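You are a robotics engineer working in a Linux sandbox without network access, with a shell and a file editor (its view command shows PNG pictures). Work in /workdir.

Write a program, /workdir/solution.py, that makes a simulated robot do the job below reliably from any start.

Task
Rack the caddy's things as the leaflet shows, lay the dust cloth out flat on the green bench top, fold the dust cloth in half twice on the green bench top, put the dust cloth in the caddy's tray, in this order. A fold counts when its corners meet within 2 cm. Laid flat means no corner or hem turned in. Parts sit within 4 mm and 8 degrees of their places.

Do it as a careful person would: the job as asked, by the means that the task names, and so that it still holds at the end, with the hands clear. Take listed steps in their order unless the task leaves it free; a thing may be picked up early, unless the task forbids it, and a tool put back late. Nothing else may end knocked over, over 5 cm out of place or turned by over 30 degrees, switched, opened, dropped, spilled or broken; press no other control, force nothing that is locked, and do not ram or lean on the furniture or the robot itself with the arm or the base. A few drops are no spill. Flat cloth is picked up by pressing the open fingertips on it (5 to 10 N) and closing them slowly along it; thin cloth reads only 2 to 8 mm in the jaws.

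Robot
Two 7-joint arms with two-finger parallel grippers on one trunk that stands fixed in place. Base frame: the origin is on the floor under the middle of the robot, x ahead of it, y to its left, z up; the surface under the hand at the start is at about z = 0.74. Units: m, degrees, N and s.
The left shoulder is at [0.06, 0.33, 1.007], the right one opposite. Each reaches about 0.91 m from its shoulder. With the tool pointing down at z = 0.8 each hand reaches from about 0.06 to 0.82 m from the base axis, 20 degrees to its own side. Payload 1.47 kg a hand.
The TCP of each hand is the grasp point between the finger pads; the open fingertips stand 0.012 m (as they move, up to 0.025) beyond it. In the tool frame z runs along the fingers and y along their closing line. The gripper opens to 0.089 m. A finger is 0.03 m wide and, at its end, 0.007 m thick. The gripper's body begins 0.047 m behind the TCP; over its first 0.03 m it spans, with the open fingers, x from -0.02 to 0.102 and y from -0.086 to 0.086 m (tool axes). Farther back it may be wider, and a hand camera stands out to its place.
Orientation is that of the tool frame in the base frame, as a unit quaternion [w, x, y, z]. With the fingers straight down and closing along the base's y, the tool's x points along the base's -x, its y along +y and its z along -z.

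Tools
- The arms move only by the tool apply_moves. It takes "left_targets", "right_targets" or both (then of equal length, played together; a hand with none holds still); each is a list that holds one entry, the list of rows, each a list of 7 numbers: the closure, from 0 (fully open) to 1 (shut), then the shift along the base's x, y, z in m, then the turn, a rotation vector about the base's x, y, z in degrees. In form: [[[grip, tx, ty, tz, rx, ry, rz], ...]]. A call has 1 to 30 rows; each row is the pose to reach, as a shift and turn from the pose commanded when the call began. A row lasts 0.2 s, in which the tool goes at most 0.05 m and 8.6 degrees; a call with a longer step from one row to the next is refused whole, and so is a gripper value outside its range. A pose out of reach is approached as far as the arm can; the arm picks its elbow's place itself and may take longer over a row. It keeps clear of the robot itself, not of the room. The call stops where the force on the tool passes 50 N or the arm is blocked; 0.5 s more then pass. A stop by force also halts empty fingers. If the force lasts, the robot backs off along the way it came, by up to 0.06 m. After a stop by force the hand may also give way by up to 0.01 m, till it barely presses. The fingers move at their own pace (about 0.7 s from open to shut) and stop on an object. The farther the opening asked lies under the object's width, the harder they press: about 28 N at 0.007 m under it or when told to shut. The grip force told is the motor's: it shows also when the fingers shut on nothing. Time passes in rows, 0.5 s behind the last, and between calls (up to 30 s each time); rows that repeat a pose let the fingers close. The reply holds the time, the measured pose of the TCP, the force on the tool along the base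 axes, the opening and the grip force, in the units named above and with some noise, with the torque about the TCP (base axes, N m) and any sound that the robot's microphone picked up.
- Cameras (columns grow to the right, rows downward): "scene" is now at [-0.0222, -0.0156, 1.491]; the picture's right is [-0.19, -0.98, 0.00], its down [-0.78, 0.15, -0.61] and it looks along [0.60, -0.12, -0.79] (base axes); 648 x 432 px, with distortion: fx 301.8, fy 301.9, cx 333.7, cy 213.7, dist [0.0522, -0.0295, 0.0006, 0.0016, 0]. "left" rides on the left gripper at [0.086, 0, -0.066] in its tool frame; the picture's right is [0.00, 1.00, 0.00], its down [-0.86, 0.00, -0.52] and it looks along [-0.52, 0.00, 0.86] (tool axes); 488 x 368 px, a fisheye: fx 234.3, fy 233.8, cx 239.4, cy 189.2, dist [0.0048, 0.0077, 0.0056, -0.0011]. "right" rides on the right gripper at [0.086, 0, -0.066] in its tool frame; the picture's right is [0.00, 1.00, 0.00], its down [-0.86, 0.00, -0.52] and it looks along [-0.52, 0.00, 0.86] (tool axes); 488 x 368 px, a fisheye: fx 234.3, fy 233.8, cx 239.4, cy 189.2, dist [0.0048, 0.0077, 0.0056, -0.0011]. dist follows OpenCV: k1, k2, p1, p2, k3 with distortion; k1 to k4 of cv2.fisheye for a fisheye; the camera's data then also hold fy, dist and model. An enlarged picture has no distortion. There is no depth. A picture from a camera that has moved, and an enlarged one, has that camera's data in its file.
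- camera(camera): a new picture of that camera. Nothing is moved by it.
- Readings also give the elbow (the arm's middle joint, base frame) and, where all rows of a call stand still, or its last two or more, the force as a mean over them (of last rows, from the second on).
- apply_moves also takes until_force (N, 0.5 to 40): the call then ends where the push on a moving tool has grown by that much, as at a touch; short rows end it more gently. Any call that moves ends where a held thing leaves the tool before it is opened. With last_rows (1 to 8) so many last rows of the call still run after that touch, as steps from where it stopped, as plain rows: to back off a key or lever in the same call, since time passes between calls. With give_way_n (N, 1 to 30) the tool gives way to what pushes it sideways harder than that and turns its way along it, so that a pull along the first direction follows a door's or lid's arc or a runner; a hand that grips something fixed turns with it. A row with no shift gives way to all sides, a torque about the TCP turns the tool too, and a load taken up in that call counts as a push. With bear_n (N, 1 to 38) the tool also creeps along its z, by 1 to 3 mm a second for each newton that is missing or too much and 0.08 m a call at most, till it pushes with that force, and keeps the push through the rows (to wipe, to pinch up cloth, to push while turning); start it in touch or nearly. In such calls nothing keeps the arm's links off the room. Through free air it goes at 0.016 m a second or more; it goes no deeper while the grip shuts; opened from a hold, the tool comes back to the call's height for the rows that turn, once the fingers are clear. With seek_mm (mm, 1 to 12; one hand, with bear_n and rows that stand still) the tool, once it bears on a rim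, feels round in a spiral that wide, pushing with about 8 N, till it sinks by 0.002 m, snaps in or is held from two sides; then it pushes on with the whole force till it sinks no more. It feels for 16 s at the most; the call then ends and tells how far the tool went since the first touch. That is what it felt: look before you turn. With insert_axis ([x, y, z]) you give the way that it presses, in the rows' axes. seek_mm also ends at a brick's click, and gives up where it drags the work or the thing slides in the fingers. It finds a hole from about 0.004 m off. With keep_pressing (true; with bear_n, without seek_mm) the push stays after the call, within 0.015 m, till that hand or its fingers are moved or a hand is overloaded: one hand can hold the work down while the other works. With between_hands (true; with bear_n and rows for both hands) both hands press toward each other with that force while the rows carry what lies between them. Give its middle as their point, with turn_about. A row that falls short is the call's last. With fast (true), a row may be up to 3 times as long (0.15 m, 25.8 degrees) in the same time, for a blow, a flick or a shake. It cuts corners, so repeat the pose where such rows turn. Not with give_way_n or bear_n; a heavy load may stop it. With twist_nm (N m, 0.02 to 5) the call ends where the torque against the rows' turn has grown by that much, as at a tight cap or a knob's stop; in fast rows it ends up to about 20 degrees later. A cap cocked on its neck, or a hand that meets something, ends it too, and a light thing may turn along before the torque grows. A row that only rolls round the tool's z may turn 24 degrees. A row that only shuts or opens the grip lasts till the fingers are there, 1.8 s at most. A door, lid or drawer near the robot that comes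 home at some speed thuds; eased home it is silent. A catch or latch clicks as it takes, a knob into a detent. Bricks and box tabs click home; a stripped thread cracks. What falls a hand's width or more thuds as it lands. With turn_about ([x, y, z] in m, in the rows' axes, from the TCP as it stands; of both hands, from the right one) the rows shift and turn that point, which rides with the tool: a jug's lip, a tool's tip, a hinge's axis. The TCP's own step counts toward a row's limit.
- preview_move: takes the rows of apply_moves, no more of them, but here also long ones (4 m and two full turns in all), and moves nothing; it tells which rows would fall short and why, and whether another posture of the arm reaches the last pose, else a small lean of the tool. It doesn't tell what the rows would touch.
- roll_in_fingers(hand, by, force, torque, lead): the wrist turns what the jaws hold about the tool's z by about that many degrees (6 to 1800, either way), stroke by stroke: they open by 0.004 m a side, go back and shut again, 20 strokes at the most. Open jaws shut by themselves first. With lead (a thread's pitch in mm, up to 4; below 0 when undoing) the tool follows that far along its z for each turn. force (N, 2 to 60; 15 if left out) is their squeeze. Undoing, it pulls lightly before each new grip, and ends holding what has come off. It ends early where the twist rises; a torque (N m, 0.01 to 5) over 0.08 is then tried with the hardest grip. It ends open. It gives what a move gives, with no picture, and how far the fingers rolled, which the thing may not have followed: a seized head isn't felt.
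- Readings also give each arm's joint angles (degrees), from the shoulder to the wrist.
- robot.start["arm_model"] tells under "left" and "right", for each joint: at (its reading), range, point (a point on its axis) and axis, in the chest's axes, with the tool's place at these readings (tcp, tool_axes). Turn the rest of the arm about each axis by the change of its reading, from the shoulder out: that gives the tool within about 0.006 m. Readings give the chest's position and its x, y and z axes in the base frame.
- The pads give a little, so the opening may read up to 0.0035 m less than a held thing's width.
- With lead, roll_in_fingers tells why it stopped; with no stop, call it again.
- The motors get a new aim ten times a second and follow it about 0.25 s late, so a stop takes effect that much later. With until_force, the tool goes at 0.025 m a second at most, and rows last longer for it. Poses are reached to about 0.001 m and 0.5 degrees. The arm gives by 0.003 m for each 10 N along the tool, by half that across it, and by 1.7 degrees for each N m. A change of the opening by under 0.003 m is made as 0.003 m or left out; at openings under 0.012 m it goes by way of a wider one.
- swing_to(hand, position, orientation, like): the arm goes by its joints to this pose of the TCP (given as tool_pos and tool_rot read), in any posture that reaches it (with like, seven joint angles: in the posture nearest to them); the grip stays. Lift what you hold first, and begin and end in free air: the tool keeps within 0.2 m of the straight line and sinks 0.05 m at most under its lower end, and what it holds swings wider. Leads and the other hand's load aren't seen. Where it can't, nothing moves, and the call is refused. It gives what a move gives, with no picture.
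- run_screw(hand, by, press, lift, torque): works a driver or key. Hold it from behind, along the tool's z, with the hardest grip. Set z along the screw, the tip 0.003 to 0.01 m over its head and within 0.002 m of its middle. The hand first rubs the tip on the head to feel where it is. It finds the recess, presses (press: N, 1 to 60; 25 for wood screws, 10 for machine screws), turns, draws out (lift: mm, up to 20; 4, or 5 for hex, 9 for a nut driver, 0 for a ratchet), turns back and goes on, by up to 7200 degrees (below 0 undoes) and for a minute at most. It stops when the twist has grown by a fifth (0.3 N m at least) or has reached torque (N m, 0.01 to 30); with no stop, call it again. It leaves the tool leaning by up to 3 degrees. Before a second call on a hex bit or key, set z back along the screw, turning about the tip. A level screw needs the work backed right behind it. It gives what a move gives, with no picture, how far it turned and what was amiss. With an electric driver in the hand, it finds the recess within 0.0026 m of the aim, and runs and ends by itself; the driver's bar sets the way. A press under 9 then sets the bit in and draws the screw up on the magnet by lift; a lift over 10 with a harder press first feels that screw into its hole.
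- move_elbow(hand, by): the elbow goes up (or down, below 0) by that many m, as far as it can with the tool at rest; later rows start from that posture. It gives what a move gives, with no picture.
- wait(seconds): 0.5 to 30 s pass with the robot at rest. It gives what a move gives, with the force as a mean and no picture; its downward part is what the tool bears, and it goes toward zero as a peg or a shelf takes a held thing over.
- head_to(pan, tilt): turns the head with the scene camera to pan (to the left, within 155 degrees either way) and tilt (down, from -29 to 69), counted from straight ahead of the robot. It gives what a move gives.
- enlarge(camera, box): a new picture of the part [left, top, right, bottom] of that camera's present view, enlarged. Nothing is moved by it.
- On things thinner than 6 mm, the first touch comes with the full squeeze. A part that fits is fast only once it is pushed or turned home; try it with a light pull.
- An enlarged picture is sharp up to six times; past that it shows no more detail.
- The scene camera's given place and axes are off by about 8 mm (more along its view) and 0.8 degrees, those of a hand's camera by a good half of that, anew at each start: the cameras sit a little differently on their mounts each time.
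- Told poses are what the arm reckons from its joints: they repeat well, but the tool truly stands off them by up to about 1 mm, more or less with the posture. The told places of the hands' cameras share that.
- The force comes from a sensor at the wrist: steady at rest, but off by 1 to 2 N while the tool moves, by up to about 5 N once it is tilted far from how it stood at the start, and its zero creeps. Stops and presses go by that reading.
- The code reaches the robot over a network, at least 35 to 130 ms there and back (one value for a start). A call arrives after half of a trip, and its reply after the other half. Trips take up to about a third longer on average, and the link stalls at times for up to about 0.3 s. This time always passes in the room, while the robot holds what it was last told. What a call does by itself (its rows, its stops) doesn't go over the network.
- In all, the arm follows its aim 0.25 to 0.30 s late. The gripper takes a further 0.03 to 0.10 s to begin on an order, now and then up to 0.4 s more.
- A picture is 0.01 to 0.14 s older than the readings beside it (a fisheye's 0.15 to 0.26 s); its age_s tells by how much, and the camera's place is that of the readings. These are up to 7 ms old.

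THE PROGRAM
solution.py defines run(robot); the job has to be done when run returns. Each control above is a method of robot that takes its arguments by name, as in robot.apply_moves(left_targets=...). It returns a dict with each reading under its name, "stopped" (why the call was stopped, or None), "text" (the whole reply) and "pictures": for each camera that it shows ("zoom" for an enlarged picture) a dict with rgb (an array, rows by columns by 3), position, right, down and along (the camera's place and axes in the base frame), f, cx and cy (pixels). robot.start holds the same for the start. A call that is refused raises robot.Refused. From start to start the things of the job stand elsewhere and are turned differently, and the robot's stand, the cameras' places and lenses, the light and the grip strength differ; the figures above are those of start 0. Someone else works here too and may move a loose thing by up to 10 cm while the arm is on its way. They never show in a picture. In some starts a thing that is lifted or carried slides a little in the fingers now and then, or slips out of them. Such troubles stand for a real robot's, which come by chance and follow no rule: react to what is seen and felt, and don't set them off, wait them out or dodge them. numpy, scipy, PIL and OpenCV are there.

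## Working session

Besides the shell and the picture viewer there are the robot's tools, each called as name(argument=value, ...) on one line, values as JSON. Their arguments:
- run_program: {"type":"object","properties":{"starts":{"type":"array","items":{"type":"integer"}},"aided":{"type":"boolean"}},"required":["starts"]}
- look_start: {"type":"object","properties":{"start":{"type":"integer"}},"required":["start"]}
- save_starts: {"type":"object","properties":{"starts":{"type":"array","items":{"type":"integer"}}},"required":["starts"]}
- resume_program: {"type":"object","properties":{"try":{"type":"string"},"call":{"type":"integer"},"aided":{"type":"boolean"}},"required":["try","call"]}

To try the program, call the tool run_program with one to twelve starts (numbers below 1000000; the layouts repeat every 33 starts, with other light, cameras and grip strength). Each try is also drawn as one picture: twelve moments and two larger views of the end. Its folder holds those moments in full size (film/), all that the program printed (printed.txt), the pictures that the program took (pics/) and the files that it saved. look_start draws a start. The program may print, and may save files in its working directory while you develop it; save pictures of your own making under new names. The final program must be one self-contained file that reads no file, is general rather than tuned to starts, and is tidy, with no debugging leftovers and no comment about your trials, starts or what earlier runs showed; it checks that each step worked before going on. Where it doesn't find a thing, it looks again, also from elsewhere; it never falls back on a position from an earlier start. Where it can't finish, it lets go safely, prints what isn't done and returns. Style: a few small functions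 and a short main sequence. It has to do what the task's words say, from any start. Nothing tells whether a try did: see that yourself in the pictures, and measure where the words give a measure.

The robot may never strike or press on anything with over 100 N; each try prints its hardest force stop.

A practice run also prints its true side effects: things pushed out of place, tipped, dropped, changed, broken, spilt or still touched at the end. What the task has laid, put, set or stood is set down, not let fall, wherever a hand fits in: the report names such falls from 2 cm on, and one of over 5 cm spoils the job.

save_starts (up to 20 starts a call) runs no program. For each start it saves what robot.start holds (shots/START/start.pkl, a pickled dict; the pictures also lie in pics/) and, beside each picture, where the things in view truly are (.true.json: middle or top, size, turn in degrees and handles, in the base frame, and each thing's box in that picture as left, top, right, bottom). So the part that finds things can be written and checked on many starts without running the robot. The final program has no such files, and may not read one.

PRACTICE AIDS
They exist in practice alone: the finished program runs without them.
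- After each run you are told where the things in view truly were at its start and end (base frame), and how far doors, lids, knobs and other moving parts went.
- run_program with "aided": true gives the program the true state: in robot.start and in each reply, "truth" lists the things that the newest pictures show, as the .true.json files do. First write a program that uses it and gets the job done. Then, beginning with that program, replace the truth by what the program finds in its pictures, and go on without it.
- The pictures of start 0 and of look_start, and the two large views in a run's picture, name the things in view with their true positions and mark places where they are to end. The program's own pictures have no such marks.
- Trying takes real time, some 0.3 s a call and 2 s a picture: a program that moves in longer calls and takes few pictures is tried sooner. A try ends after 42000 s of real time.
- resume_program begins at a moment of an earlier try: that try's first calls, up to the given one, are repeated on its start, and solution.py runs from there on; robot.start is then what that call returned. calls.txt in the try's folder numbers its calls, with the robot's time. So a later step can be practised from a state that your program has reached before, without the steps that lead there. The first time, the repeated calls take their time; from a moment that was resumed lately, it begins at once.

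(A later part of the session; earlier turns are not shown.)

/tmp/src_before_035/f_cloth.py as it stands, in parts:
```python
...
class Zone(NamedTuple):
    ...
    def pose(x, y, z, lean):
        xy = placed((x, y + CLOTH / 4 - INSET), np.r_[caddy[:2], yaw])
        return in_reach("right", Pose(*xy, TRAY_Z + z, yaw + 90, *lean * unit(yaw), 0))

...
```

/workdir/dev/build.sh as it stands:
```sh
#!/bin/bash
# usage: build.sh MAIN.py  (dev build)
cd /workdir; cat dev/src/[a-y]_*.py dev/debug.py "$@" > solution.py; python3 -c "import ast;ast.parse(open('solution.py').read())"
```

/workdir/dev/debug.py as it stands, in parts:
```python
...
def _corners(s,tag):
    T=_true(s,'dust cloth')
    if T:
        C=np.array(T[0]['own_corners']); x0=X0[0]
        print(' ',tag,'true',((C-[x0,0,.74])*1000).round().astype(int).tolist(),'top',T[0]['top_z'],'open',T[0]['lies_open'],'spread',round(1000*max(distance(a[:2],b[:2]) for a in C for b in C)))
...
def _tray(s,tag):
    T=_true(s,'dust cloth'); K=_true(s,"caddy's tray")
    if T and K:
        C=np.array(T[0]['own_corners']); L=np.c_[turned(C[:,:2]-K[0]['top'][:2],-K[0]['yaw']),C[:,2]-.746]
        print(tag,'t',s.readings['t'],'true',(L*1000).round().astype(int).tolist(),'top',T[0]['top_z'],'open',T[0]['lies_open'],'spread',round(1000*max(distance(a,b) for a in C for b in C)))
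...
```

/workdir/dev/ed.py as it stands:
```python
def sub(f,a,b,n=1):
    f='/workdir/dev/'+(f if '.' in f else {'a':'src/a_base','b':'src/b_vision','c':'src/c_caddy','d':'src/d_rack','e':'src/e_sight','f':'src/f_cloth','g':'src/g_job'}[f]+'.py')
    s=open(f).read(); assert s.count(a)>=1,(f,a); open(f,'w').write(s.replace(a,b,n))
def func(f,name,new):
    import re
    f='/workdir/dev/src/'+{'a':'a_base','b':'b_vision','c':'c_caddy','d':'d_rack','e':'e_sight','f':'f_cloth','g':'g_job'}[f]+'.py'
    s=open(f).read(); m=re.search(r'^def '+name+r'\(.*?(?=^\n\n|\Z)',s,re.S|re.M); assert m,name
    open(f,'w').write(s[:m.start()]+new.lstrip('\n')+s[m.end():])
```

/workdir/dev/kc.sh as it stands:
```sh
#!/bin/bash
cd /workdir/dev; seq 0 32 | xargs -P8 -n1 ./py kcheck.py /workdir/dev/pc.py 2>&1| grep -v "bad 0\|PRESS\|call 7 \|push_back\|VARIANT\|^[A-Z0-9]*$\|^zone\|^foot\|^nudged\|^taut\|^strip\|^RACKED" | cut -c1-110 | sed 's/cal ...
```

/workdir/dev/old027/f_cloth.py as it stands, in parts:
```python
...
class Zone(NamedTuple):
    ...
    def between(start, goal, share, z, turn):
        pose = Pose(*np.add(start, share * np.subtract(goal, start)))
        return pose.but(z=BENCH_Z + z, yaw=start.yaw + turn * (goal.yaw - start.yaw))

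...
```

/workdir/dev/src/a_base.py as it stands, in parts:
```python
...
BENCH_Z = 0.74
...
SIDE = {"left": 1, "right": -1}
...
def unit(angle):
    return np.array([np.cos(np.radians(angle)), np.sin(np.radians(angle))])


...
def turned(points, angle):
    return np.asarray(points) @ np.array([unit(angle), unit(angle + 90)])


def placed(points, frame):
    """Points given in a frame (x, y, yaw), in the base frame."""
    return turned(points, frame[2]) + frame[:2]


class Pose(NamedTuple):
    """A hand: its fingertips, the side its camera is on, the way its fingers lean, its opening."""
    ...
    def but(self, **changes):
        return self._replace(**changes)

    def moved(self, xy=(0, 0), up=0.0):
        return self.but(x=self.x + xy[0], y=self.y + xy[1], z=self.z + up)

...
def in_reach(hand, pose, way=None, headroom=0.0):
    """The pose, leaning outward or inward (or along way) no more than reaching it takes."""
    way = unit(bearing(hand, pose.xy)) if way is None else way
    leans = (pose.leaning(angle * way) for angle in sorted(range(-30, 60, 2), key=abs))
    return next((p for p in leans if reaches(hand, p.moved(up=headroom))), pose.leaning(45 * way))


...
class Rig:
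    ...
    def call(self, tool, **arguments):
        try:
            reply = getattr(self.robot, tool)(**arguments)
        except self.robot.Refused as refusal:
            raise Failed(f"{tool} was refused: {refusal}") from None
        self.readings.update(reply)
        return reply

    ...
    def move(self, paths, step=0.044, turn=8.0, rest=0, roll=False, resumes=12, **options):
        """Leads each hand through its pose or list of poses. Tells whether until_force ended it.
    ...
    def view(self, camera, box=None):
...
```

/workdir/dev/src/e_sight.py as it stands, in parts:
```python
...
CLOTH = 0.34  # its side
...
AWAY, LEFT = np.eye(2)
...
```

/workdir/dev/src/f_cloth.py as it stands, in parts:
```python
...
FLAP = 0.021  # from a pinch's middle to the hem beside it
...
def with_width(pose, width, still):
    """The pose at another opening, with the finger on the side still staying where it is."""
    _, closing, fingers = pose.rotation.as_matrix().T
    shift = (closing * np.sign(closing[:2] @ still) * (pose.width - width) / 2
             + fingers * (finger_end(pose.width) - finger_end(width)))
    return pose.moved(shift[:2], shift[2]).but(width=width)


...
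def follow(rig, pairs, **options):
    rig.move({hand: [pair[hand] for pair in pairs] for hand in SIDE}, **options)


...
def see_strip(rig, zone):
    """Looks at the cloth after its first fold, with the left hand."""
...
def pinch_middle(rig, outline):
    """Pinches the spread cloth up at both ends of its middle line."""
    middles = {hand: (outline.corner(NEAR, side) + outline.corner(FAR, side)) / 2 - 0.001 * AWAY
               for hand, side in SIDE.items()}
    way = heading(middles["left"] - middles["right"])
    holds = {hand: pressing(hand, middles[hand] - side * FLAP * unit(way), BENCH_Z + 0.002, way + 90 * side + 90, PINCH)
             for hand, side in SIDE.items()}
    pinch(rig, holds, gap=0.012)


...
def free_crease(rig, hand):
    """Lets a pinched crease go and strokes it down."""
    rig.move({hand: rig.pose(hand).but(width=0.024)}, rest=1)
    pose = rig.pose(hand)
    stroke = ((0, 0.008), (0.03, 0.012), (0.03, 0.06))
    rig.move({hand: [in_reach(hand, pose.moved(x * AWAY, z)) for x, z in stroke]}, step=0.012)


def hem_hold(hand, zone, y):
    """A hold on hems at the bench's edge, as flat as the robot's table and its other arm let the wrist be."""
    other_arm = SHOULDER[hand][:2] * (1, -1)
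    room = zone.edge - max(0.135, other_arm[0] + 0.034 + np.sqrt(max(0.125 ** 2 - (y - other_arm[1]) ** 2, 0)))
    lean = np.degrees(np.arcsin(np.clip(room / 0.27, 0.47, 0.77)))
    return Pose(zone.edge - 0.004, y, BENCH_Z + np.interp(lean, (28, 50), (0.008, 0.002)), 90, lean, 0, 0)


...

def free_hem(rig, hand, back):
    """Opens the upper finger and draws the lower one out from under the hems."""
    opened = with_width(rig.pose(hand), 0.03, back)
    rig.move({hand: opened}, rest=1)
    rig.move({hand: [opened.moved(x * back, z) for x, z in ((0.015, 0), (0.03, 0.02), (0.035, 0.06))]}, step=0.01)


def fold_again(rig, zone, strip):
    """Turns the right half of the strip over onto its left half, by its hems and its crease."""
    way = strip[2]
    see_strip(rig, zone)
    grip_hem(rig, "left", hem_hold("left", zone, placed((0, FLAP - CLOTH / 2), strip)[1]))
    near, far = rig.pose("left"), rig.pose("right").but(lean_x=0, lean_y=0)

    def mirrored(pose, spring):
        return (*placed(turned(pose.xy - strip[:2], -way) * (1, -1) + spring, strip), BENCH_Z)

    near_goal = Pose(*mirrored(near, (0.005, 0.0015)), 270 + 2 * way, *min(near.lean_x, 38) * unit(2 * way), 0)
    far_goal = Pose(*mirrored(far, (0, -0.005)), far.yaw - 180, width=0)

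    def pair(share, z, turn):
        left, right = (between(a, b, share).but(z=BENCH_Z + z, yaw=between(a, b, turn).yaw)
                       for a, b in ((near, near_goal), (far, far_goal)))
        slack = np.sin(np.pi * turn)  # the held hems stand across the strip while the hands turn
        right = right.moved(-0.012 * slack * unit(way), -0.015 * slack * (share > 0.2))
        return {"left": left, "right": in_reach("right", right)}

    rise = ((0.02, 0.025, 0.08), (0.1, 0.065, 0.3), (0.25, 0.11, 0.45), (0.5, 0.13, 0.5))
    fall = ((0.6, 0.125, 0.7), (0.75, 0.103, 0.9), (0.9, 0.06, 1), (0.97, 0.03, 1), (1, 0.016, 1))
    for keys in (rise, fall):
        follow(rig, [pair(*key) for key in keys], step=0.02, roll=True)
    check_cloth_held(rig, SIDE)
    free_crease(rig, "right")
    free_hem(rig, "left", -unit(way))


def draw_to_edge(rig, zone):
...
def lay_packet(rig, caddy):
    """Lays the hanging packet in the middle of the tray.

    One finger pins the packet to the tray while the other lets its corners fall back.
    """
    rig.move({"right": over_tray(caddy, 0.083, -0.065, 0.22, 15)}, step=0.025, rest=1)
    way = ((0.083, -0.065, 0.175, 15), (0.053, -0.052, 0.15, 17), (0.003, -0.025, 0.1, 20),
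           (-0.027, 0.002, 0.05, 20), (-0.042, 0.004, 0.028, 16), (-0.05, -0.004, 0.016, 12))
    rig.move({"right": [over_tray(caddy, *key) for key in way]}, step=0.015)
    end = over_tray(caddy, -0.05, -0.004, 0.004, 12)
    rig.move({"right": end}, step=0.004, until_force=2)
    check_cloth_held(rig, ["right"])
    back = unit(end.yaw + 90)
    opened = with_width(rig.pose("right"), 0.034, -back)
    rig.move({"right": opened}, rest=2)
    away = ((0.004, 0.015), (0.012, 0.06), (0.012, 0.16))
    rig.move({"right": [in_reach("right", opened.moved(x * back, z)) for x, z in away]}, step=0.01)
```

View /tmp/a.png

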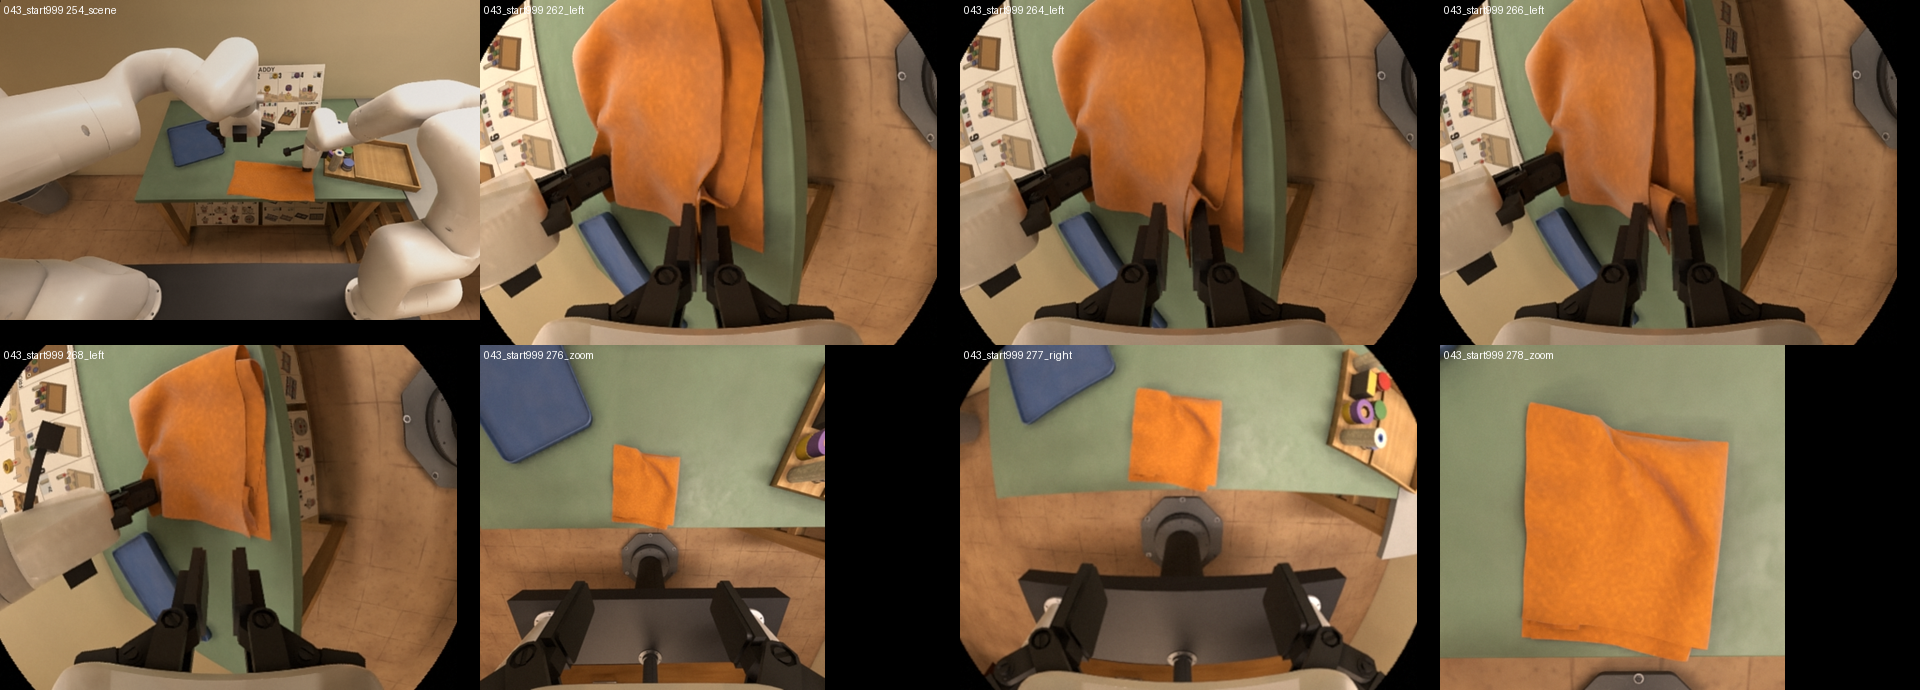

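```bash
cd /workdir; cp dev/src/f_cloth.py dev/f_cloth_038.py; cat > dev/l.py <<'E'
from ed import *
sub('f','/ 2 - 0.001 * AWAY','/ 2 - 0.0025 * AWAY')
func('f','free_hem','''def free_hem(rig, hand, back):
    """Loosens the fingers and draws them off the hems, which smooths the layers out."""
    loose = rig.pose(hand).but(width=0.014)
    rig.move({hand: loose}, rest=1)
    rig.move({hand: [loose.moved(x * back, z) for x, z in ((0.033, 0), (0.038, 0.02), (0.038, 0.06))]}, step=0.01)
''')
func('f','fold_again','''def fold_again(rig, zone, strip):
    """Turns the right half of the strip over onto its left half, by its hems and its crease."""
    way = strip[2]
    see_strip(rig, zone)
    grip_hem(rig, "left", hem_hold("left", zone, placed((0, FLAP - CLOTH / 2), strip)[1]))
    near, far = rig.pose("left"), rig.pose("right").but(lean_x=0, lean_y=0)

    def mirrored(pose, spring):
        return placed(turned(pose.xy - strip[:2], -way) * (1, -1) + spring, strip)

    lean = min(near.lean_x, 38) * unit(2 * way)
    near_goal = Pose(*mirrored(near, (0.001, 0.004)), BENCH_Z + 0.02, 270 + 2 * way, *lean, 0)
    far_goal = Pose(*mirrored(far, (-0.003, -0.003)), far.z, far.yaw - 180, width=0)

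    def pair(share, arch, turn):
        left, right = (between(a, b, share).moved(up=arch).but(yaw=between(a, b, turn).yaw)
                       for a, b in ((near, near_goal), (far, far_goal)))
        slack = np.sin(np.pi * turn)  # the held hems stand across the strip while the hands turn
        right = right.moved(-0.012 * slack * unit(way), -0.015 * slack * (share > 0.2))
        return {"left": left, "right": in_reach("right", right)}

    rise = ((0.02, 0.016, 0.08), (0.1, 0.055, 0.3), (0.25, 0.1, 0.45), (0.5, 0.117, 0.5))
    fall = ((0.6, 0.111, 0.7), (0.75, 0.087, 0.9), (0.9, 0.042, 1), (0.97, 0.013, 1), (1, 0, 1))
    for keys in (rise, fall):
        follow(rig, [pair(*key) for key in keys], step=0.02, roll=True)
    check_cloth_held(rig, SIDE)
    free_hem(rig, "left", -unit(way))
    free_crease(rig, "right")
''')
sub('f','''    opened = with_width(rig.pose("right"), 0.034, -back)
    rig.move({"right": opened}, rest=2)
''','''    opening = [with_width(rig.pose("right"), width, -back) for width in np.linspace(0.012, 0.034, 5)]
    rig.move({"right": opening}, rest=2)
''')
sub('f','in_reach("right", opened.moved(x * back, z))','in_reach("right", opening[-1].moved(x * back, z))')
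E
dev/py l.py; dev/build.sh /dev/null; timeout 550 dev/kc.sh 2>&1 | grep -v 'grip_hem' | tail -12 | cut -c1-170
cat > dev/m_044.py <<'E'

def look(rig,tag):
    rig.call('enlarge',camera='scene',box=[100,100,548,400]); _corners(rig,'K '+tag)
_gh=grip_hem
def grip_hem(rig,hand,hold):
    _corners(rig,'K pushed' if hand=='right' else 'K strip')
    _gh(rig,hand,hold); look(rig,'grip2' if hand=='right' else 'grip')
_fh=free_hem
def free_hem(rig,*a): rig.view('left'); _corners(rig,'K s1'); _fh(rig,*a); rig.view('left'); _corners(rig,'K free')
_cc=check_cloth_held
def check_cloth_held(rig,hands):
    who=sys._getframe(1).f_code.co_name
    if who=='lay_packet': rig.view('right'); _tray(rig,'K laid')
    if who=='lift_packet': look(rig,'lifted')
    _cc(rig,hands)
E
dev/build.sh dev/m_044.py
```

```text
      4 -
      2 UNREACHABLE  right [0.818 0.1   0.752] 0.01 [ 48. 109. -95.  27.  -2.  20.  19.]
      1 UNREACHABLE  right [0.818 0.1   0.752] 0.01 [ 48. 108. -94.  27.  -4.  20.  20.]
      1 UNREACHABLE  left [0.273 0.117 0.782] 0.004 [-10. -24.  70. 179. -11. -11. -31.]
      1 UNREACHABLE  left [0.273 0.117 0.782] 0.004 [-10. -24.  70. 179. -11. -11. -30.]
      1 UNREACHABLE  left [0.265 0.118 0.782] 0.015 [ -6. -25.  67. 179. -13. -10. -28.]
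      1    in free_hem fold_again 2
      1    in free_hem fold_again 12
```

```bash
cd /workdir; ls dev dev/src; cat dev/build.sh; wc -l solution.py; tail -30 solution.py
```

```text
dev:
br.py
brief.py
build.sh
bundle.py
cam.py
cl0.py
cl1.py
cl2.py
cl3.py
cl4.py
cu.py
cz.py
debug.py
dr.py
ed.py
f_cloth_019.py
f_cloth_020.py
f_cloth_021.py
f_cloth_023.py
f_cloth_024.py
f_cloth_025.py
f_cloth_038.py
fake.py
final_v1.py
judge.py
k.py
k2.py
kc.sh
kcheck.py
kin.py
l.py
l2.py
last.sh
lib0.py
load.py
logs.sh
lost.py
m_029.py
m_034.py
m_035.py
m_036.py
m_037.py
m_044.py
m_14.py
m_all.py
m_cloth.py
m_drop.py
m_kin.py
m_r1.py
m_r2.py
m_rack.py
m_sl.py
maps.py
multi.py
mz.py
nat.py
old027
pc.py
pf.py
pk.py
plans.py
py
res.py
rl.py
rp.py
sheet.py
show.py
src
st.py
st2.py
st3.py
st4.py
st5.py
st6.py
st7.py
st8.py
st9.py
t1.py
t2.py
t3.py
v.py
x.sh
zi.py

dev/src:
a_base.py
b_vision.py
c_caddy.py
d_rack.py
e_sight.py
f_cloth.py
g_job.py
#!/bin/bash
# usage: build.sh MAIN.py  (dev build)
cd /workdir; cat dev/src/[a-y]_*.py dev/debug.py "$@" > solution.py; python3 -c "import ast;ast.parse(open('solution.py').read())"
1394 solution.py
_run=run
def run(robot):
    _run(robot); s=RIG[0]; s.view('scene'); _tray(s,'HOME')
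def peek(s,xy,r,z=0.76):
    if not hasattr(s,'head'): s.head=s.view('scene')
    X=np.r_[xy,z]; u,v=s.head.pixels(X); k=302*r/distance(X,s.head.position)
    s.call('enlarge',camera='scene',box=[int(max(0,u-1.5*k)),int(max(0,v-k)),int(min(648,u+1.5*k)),int(min(432,v+k))]); _corners(s,'peek')

def closeup(s,xy,r):
    u,v=s.view('right').pixels(np.r_[xy,.745]); u=np.clip(u,r,488-r); v=np.clip(v,r,368-r)
    with suppress(Failed): s.call('enlarge',camera='right',box=[int(u-r),int(v-r),int(u+r),int(v+r)])
@after('fold_twice')
def _(r,s,z,o): closeup(s,r.centre,70)
@after('stow_packet')
def _(r,s,z,sv): closeup(s,r.frame[:2],80)

def look(rig,tag):
    rig.call('enlarge',camera='scene',box=[100,100,548,400]); _corners(rig,'K '+tag)
_gh=grip_hem
def grip_hem(rig,hand,hold):
    _corners(rig,'K pushed' if hand=='right' else 'K strip')
    _gh(rig,hand,hold); look(rig,'grip2' if hand=='right' else 'grip')
_fh=free_hem
def free_hem(rig,*a): rig.view('left'); _corners(rig,'K s1'); _fh(rig,*a); rig.view('left'); _corners(rig,'K free')
_cc=check_cloth_held
def check_cloth_held(rig,hands):
    who=sys._getframe(1).f_code.co_name
    if who=='lay_packet': rig.view('right'); _tray(rig,'K laid')
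    if who=='lift_packet': look(rig,'lifted')
    _cc(rig,hands)
```

```bash
cd /workdir; cat dev/src/f_cloth.py
```

```text
# -------------------------------------------------------- handling the cloth

HEM_GRIP = 0.024  # how much of a hem the fingers take when it juts over the bench's edge
INSET = 0.03  # from the folded cloth's corners to the hold on its hems
PINCH = 0.05  # how much cloth the fingers gather for the first fold
FLAP = 0.021  # from a pinch's middle to the hem beside it
ELBOW_OUT = {"left": [35, 50, 30, 100, -85, 55, -147],  # postures in which a hand can lean far over at the edge
             "right": [-10, 40, 60, 140, -118, 66, 52]}
VIEW_BOX = [60, 40, 420, 280]


class Zone(NamedTuple):
    """The free part of the bench: its near edge and its middle."""
    edge: float
    y: float


def finger_end(width):
    """How far the fingers stand beyond the TCP at this opening."""
    return np.interp(width, [0, 0.035, 0.05, 0.07, OPEN], [TIP, TIP, 0.0228, 0.0184, 0.012])


def with_width(pose, width, still):
    """The pose at another opening, with the finger on the side still staying where it is."""
    _, closing, fingers = pose.rotation.as_matrix().T
    shift = (closing * np.sign(closing[:2] @ still) * (pose.width - width) / 2
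             + fingers * (finger_end(pose.width) - finger_end(width)))
    return pose.moved(shift[:2], shift[2]).but(width=width)


def poses(rig, hands=SIDE):
    return {hand: rig.pose(hand) for hand in hands}


def follow(rig, pairs, **options):
    rig.move({hand: [pair[hand] for pair in pairs] for hand in SIDE}, **options)


def check_cloth_held(rig, hands):
    if any(map(rig.empty, hands)):
        raise Failed("the cloth is not in the fingers")


def withdraw(rig):
    """Takes both hands up and apart."""
    rig.move({hand: in_reach(hand, pose.moved(0.03 * SIDE[hand] * LEFT).but(z=max(pose.z, 0.87)))
              for hand, pose in poses(rig).items()})
    rig.swing("left", Pose(0.4, 0.45, 1.0, 0))
    rig.swing("right", Pose(0.45, -0.2, 1.02, 0))
    rig.move({hand: pose.but(width=OPEN) for hand, pose in poses(rig).items()})


def set_down(rig):
    """Lowers whatever the hands hold till it touches, and lets it go."""
    loaded = poses(rig, [hand for hand in SIDE if rig.presses(hand) and not rig.empty(hand)])
    if loaded:
        rig.move({hand: in_reach(hand, pose.but(z=min(pose.z, BENCH_Z + 0.012))) for hand, pose in loaded.items()},
                 until_force=3)
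    for hand in SIDE:
        rig.let_go(hand, min(rig.gap(hand) + 0.015, OPEN), HOVER_Z)


def look_down(rig, xy, yaw=0.0, hand="right"):
    pose = Pose(*xy - 0.045 * unit(yaw), 1.045, yaw, *12 * unit(yaw))
    too_far = distance(pose.xy, SHOULDER[hand][:2]) - 0.82
    rig.move({hand: in_reach(hand, pose.moved(-max(too_far, 0) * unit(yaw)), unit(yaw))}, rest=1)
    return rig.view(hand, VIEW_BOX)


def find_heap(rig, edge):
    return Outline(rig.view("scene"), (edge + 0.26, 0.2), (0.25, 0.45), 0.76)


def see_cloth(rig, zone):
    withdraw(rig)
    middle = np.array([zone.edge + CLOTH / 2, zone.y])
    return Outline(look_down(rig, middle), middle, CLOTH / 2 + 0.04, BENCH_Z + 0.002)


def see_strip(rig, zone):
    """Looks at the cloth after its first fold, with the left hand."""
    pose = rig.pose("left")
    rig.move({"left": in_reach("left", pose.moved(0.03 * LEFT, 0.08))})
    view = look_down(rig, np.array([zone.edge + 0.04, zone.y + 0.12]), hand="left")
    strip = Outline(view, (zone.edge + 0.08, zone.y + 0.02), (0.14, 0.2), BENCH_Z + 0.004)
    if strip.size[0] > CLOTH / 2 + 0.02:
        raise Failed("the hems of the first fold do not meet")
    return strip


def see_packet(rig, zone):
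    """Looks at the cloth after its second fold."""
    middle = np.array([zone.edge + 0.05, zone.y + CLOTH / 4])
    packet = Outline(look_down(rig, middle), middle, 0.2, BENCH_Z + 0.005)
    if packet.size.max() > CLOTH / 2 + 0.02:
        raise Failed("the hems of the second fold do not meet")
    return packet


def pressing(hand, xy, z, yaw, width, lean=0):
    """A pose with both fingertips on the plane z, turned from yaw no more than reaching it takes."""
    for turn in range(0, 40, 4):
        way = unit(wrap(yaw + SIDE[hand] * turn, bearing(hand, xy), 180))
        pose = in_reach(hand, Pose(*xy, z, yaw + SIDE[hand] * turn, *lean * way, width), way, headroom=0.06)
        tilt = np.hypot(pose.lean_x, pose.lean_y)
        if tilt < 47 and reaches(hand, pose.moved(up=0.06)):
            return pose.moved(up=0.015 * np.sin(np.radians(tilt)))
    raise Failed("the cloth is out of reach")


def touch_down(rig, holds, gap):
    rig.move({hand: [in_reach(hand, hold.but(z=0.88)), hold.moved(up=0.04), hold.moved(up=gap)]
              for hand, hold in holds.items()})
    for hand, hold in holds.items():
        if not rig.move({hand: hold.moved(up=-0.012)}, step=0.005, until_force=3):
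            raise Failed("the fingers felt nothing under them")


def pinch(rig, holds, gap):
    """Pinches the cloth up with these hands, wider and harder with one that missed it."""
    for force in (8, 9, 10):
        touch_down(rig, holds, gap)
        rig.move(poses(rig, holds), rest=3, bear_n=force)
        rig.move({hand: [pose.but(width=pose.width / 2), pose.but(width=0)]
                  for hand, pose in poses(rig, holds).items()}, rest=4, bear_n=force)
        rig.move({hand: pose.moved(up=0.03) for hand, pose in poses(rig, holds).items()}, step=0.015)
        holds = {hand: hold.but(width=hold.width + 0.008) for hand, hold in holds.items() if rig.empty(hand)}
        if not holds:
            return
    raise Failed("the cloth could not be pinched up")


def push_back_leaflet(rig, zone):
    """Nudges the leaflet's stand back where it leaves the cloth no room."""
    for _ in range(3):
        foot = nearest_obstacle(look_down(rig, np.array([zone.edge + CLOTH / 2, zone.y])), zone)
        if foot[0] > zone.edge + CLOTH + 0.017:
            return
        start = in_reach("right", Pose(*foot - 0.035 * AWAY, BENCH_Z + 0.008, 90, 30, 0, 0), AWAY, 0.06)
        end = in_reach("right", start.but(x=zone.edge + CLOTH + 0.01), AWAY)
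        rig.move({"right": [start.moved(-0.04 * AWAY, 0.1), start]})
        rig.move({"right": end}, until_force=15)
        rig.move({"right": start.moved(-0.04 * AWAY, 0.1)})


def pinch_corners(rig, xy):
    """Pinches up the two near corners of the cloth that lies about xy."""
    heap = Outline(look_down(rig, xy, bearing("right", xy)), xy, 0.25, 0.75)
    holds = {}
    for hand, inset, lean in (("left", 0.01, 0), ("right", 0.02, 30)):
        spot = heap.corner(NEAR, SIDE[hand]) + turned((0.029, -SIDE[hand] * inset), heap.yaw)
        holds[hand] = pressing(hand, spot, 0.7465, heap.yaw + 92, 0.045, lean)
    for hand in ("right", "left"):
        rig.swing(hand, in_reach(hand, holds[hand].but(z=0.9)))
    pinch(rig, holds, gap=0.03)


def hang_and_lay(rig, zone):
    """Hangs the cloth taut from its held corners and lays it toward the robot.

    The hands open beyond the bench's edge, where the pinched hem can spring out.
    """
    start = poses(rig)
    span = start["left"].xy - start["right"].xy
    middle, half, askew = start["right"].xy + span / 2, distance(span, 0) / 2 - 0.004, wrap(heading(span) - 90)

    def pair(xy, z, half, askew=0.0):
        arm = half * unit(90 + askew)
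        return {hand: in_reach(hand, Pose(*xy + SIDE[hand] * arm, z, 90 * round(pose.yaw / 90) + askew, width=0))
                for hand, pose in start.items()}

    free = np.array([0.52, zone.y + 0.01])  # the right hand holds farther from its side than the left one
    rig.move({hand: in_reach(hand, pose.but(z=0.93)) for hand, pose in start.items()}, step=0.035)
    follow(rig, [pair(0.7 * middle + 0.3 * free, 1.09, half, 0.6 * askew), pair(free, 1.1, half)], step=0.04)
    check_cloth_held(rig, SIDE)
    follow(rig, [pair(free, 1.1, CLOTH / 2)], step=0.005, until_force=2)
    half = distance(rig.pose("left").xy, rig.pose("right").xy) / 2 - 0.003
    way = [pair(np.array([zone.edge + x, free[1]]), z, half)
           for x, z in ((0.3, 1.06), (0.25, 1.005), (0.02, 0.775), (-0.03, 0.75))]
    follow(rig, way[:1], step=0.035, rest=1)
    follow(rig, way[1:], step=0.025)
    check_cloth_held(rig, SIDE)
    rig.move({hand: pose.but(width=0.05) for hand, pose in poses(rig).items()}, rest=1)
    rig.move({hand: pose.moved(-0.01 * AWAY, 0.06) for hand, pose in poses(rig).items()}, step=0.02)


def draw(rig, ends, shifts):
    """Presses a fingertip of each of these hands on the cloth and draws it along by its shift, to its end."""
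    touch_down(rig, {hand: end.moved(-shifts[hand]) for hand, end in ends.items()}, 0.015)
    rig.move(poses(rig, ends), rest=2, bear_n=5)
    rig.move({hand: pose.moved(shifts[hand]) for hand, pose in poses(rig, ends).items()}, step=0.008, bear_n=5)


def draw_in(rig, zone):
    """Draws the laid cloth by its far corners till it is all on the bench; gives its outline."""
    places, ends = {}, {}
    for hand, side in SIDE.items():
        places[hand] = np.array([zone.edge + CLOTH + 0.006, zone.y + side * (CLOTH / 2 - 0.002)])
        end = Pose(*places[hand] - (0.024, side * 0.028), BENCH_Z + 0.004, -90 * side, 10, 0, 0)
        ends[hand] = in_reach(hand, end, AWAY, 0.06)
    for drawn in range(3):
        outline = see_cloth(rig, zone)
        shifts = {hand: places[hand] - outline.corner(FAR, side) for hand, side in SIDE.items()}
        if drawn == 2 or distance(list(shifts.values()), 0).max() < 0.012:
            return outline
        draw(rig, ends, shifts)


def spread_cloth(rig, zone):
    """Lays the cloth out flat; gives its outline."""
    for _ in range(3):
        with suppress(Failed):
            pinch_corners(rig, find_heap(rig, zone.edge).centre)
            hang_and_lay(rig, zone)
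            outline = draw_in(rig, zone)
            if outline.dent() < 0.016:
                return outline
        set_down(rig)
        withdraw(rig)
        rig.park("left")
    raise Failed("the cloth would not lie flat")


def pinch_middle(rig, outline):
    """Pinches the spread cloth up at both ends of its middle line."""
    middles = {hand: (outline.corner(NEAR, side) + outline.corner(FAR, side)) / 2 - 0.0025 * AWAY
               for hand, side in SIDE.items()}
    way = heading(middles["left"] - middles["right"])
    holds = {hand: pressing(hand, middles[hand] - side * FLAP * unit(way), BENCH_Z + 0.002, way + 90 * side + 90, PINCH)
             for hand, side in SIDE.items()}
    pinch(rig, holds, gap=0.012)


def fold_once(rig, zone):
    """Lifts the cloth by its middle line and lays it away from the robot, the right corners jutting over the edge.

    The right hand keeps hold of the crease. Gives the frame of the middle of the hems.
    """
    start, hang, askew = poses(rig), (CLOTH - PINCH) / 2, -7
    half = distance(start["left"].xy, start["right"].xy) / 2

    def pair(x, z, yaw):
        middle = (zone.edge + x - 0.007, zone.y, yaw)
        return {hand: in_reach(hand, Pose(*placed((0, side * half), middle), BENCH_Z + z, yaw - 90 * side, width=0))
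                for hand, side in SIDE.items()}

    rig.move({hand: in_reach(hand, pose.but(z=BENCH_Z + hang + 0.025)) for hand, pose in start.items()}, step=0.02)
    rig.move(pair(-0.025, hang + 0.02, 0), step=0.025, rest=1)
    follow(rig, [pair(-0.022, hang - 0.03, 0), pair(0.03, hang - 0.045, 0),
                 pair(hang - 0.045, 0.04, askew), pair(hang, 0.012, askew)], step=0.02)
    check_cloth_held(rig, SIDE)
    free_crease(rig, "left")
    return np.r_[placed((-hang - 0.003, 0), (zone.edge + hang - 0.007, zone.y, askew)), askew]


def free_crease(rig, hand):
    """Lets a pinched crease go and strokes it down."""
    rig.move({hand: rig.pose(hand).but(width=0.024)}, rest=1)
    pose = rig.pose(hand)
    stroke = ((0, 0.008), (0.03, 0.012), (0.03, 0.06))
    rig.move({hand: [in_reach(hand, pose.moved(x * AWAY, z)) for x, z in stroke]}, step=0.012)


def hem_hold(hand, zone, y):
    """A hold on hems at the bench's edge, as flat as the robot's table and its other arm let the wrist be."""
    other_arm = SHOULDER[hand][:2] * (1, -1)
    room = zone.edge - max(0.135, other_arm[0] + 0.034 + np.sqrt(max(0.125 ** 2 - (y - other_arm[1]) ** 2, 0)))
    lean = np.degrees(np.arcsin(np.clip(room / 0.27, 0.47, 0.77)))
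    return Pose(zone.edge - 0.004, y, BENCH_Z + np.interp(lean, (28, 50), (0.008, 0.002)), 90, lean, 0, 0)


def grip_hem(rig, hand, hold):
    """Comes up under the hems that jut over the edge and shuts on their faces."""
    wide = with_width(hold, 0.085, -AWAY)
    rig.swing(hand, wide.moved((-0.02, 0.03 * SIDE[hand]), 0.1), ELBOW_OUT[hand])
    under = ((-0.03, 0.07), (-0.03, -0.02), (-0.018, -0.042), (-0.002, -0.042))
    up = ((-0.002, -0.032), (-0.008, -0.022), (-0.009, -0.013), (-0.003, -0.007), (0, -0.002), (0, 0))
    rig.move({hand: [wide.moved(x * AWAY, z) for x, z in under]}, step=0.02)
    rig.move({hand: [wide.moved(x * AWAY, z) for x, z in up]}, step=0.005)
    rig.move({hand: [with_width(hold, width, -AWAY) for width in np.linspace(0.075, 0, 7)]}, rest=2)
    check_cloth_held(rig, [hand])


def free_hem(rig, hand, back):
    """Loosens the fingers and draws them off the hems, which smooths the layers out."""
    loose = rig.pose(hand).but(width=0.014)
    rig.move({hand: loose}, rest=1)
    rig.move({hand: [loose.moved(x * back, z) for x, z in ((0.033, 0), (0.038, 0.02), (0.038, 0.06))]}, step=0.01)


def fold_again(rig, zone, strip):
    """Turns the right half of the strip over onto its left half, by its hems and its crease."""
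    way = strip[2]
    see_strip(rig, zone)
    grip_hem(rig, "left", hem_hold("left", zone, placed((0, FLAP - CLOTH / 2), strip)[1]))
    near, far = rig.pose("left"), rig.pose("right").but(lean_x=0, lean_y=0)

    def mirrored(pose, spring):
        return placed(turned(pose.xy - strip[:2], -way) * (1, -1) + spring, strip)

    lean = min(near.lean_x, 38) * unit(2 * way)
    near_goal = Pose(*mirrored(near, (0.001, 0.004)), BENCH_Z + 0.02, 270 + 2 * way, *lean, 0)
    far_goal = Pose(*mirrored(far, (-0.003, -0.003)), far.z, far.yaw - 180, width=0)

    def pair(share, arch, turn):
        left, right = (between(a, b, share).moved(up=arch).but(yaw=between(a, b, turn).yaw)
                       for a, b in ((near, near_goal), (far, far_goal)))
        slack = np.sin(np.pi * turn)  # the held hems stand across the strip while the hands turn
        right = right.moved(-0.012 * slack * unit(way), -0.015 * slack * (share > 0.2))
        return {"left": left, "right": in_reach("right", right)}

    rise = ((0.02, 0.016, 0.08), (0.1, 0.055, 0.3), (0.25, 0.1, 0.45), (0.5, 0.117, 0.5))
    fall = ((0.6, 0.111, 0.7), (0.75, 0.087, 0.9), (0.9, 0.042, 1), (0.97, 0.013, 1), (1, 0, 1))
    for keys in (rise, fall):
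        follow(rig, [pair(*key) for key in keys], step=0.02, roll=True)
    check_cloth_held(rig, SIDE)
    free_hem(rig, "left", -unit(way))
    free_crease(rig, "right")


def draw_to_edge(rig, zone):
    """Draws the folded cloth along till its corners jut over the edge; gives a hold on them."""
    for _ in range(3):
        packet = see_packet(rig, zone)
        hold = hem_hold("right", zone, packet.corner(NEAR, 1)[1] - INSET)
        jut = zone.edge - packet.near_side(hold.y)
        if jut > HEM_GRIP - 0.003:
            return hold
        end = in_reach("right", Pose(zone.edge + 0.022, hold.y - 0.015, BENCH_Z + 0.008, 90, 10, 0, 0), AWAY, 0.06)
        draw(rig, {"right": end}, {"right": (jut - HEM_GRIP - (hold.z - BENCH_Z)) * AWAY})
        rig.move({"right": rig.pose("right").moved(up=0.04)}, step=0.015)
    raise Failed("the folded cloth would not slide to the edge")


def lift_packet(rig, hold):
    """Takes the folded cloth by its four corners."""
    grip_hem(rig, "right", hold)
    hold = rig.pose("right")
    way = ((0.01, 0, 0.04, 50), (0.06, -0.03, 0.13, 35), (0.1, -0.06, 0.23, 20), (0.06, -0.06, 0.35, 15))
    rig.move({"right": [in_reach("right", hold.moved((x, y), z).but(lean_x=min(lean, hold.lean_x)))
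                        for x, y, z, lean in way]}, step=0.02)
    check_cloth_held(rig, ["right"])


def over_tray(caddy, x, y, z, lean):
    """A pose of the hand that holds the packet over the tray, with the rack not behind it."""
    ahead = bearing("right", caddy[:2])
    yaw = min(wrap(caddy[2] + np.array([0, 90, 180]), ahead), key=lambda yaw: abs(yaw - ahead + 25))
    xy = placed((x, y + CLOTH / 4 - INSET), np.r_[caddy[:2], yaw])
    return in_reach("right", Pose(*xy, TRAY_Z + z, yaw + 90, *lean * unit(yaw), 0))


def carry_packet(rig, survey):
    """Hangs the packet over the tray, following the caddy if that has been moved."""
    for _ in range(3):
        rig.move({"right": over_tray(survey.frame, 0.05, -0.06, 0.345, 15)}, step=0.025, rest=1)
        frame = fit_caddy(rig.view("right"), survey.frame)
        if frame is None or distance(frame[:2], survey.frame[:2]) < 0.01:
            return
        survey.follow(frame)


def lay_packet(rig, caddy):
    """Lays the hanging packet in the middle of the tray.

    One finger pins the packet to the tray while the other lets its corners fall back.
    """
    rig.move({"right": over_tray(caddy, 0.083, -0.065, 0.22, 15)}, step=0.025, rest=1)
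    way = ((0.083, -0.065, 0.175, 15), (0.053, -0.052, 0.15, 17), (0.003, -0.025, 0.1, 20),
           (-0.027, 0.002, 0.05, 20), (-0.042, 0.004, 0.028, 16), (-0.05, -0.004, 0.016, 12))
    rig.move({"right": [over_tray(caddy, *key) for key in way]}, step=0.015)
    end = over_tray(caddy, -0.05, -0.004, 0.004, 12)
    rig.move({"right": end}, step=0.004, until_force=2)
    check_cloth_held(rig, ["right"])
    back = unit(end.yaw + 90)
    opening = [with_width(rig.pose("right"), width, -back) for width in np.linspace(0.012, 0.034, 5)]
    rig.move({"right": opening}, rest=2)
    away = ((0.004, 0.015), (0.012, 0.06), (0.012, 0.16))
    rig.move({"right": [in_reach("right", opening[-1].moved(x * back, z)) for x, z in away]}, step=0.01)
```

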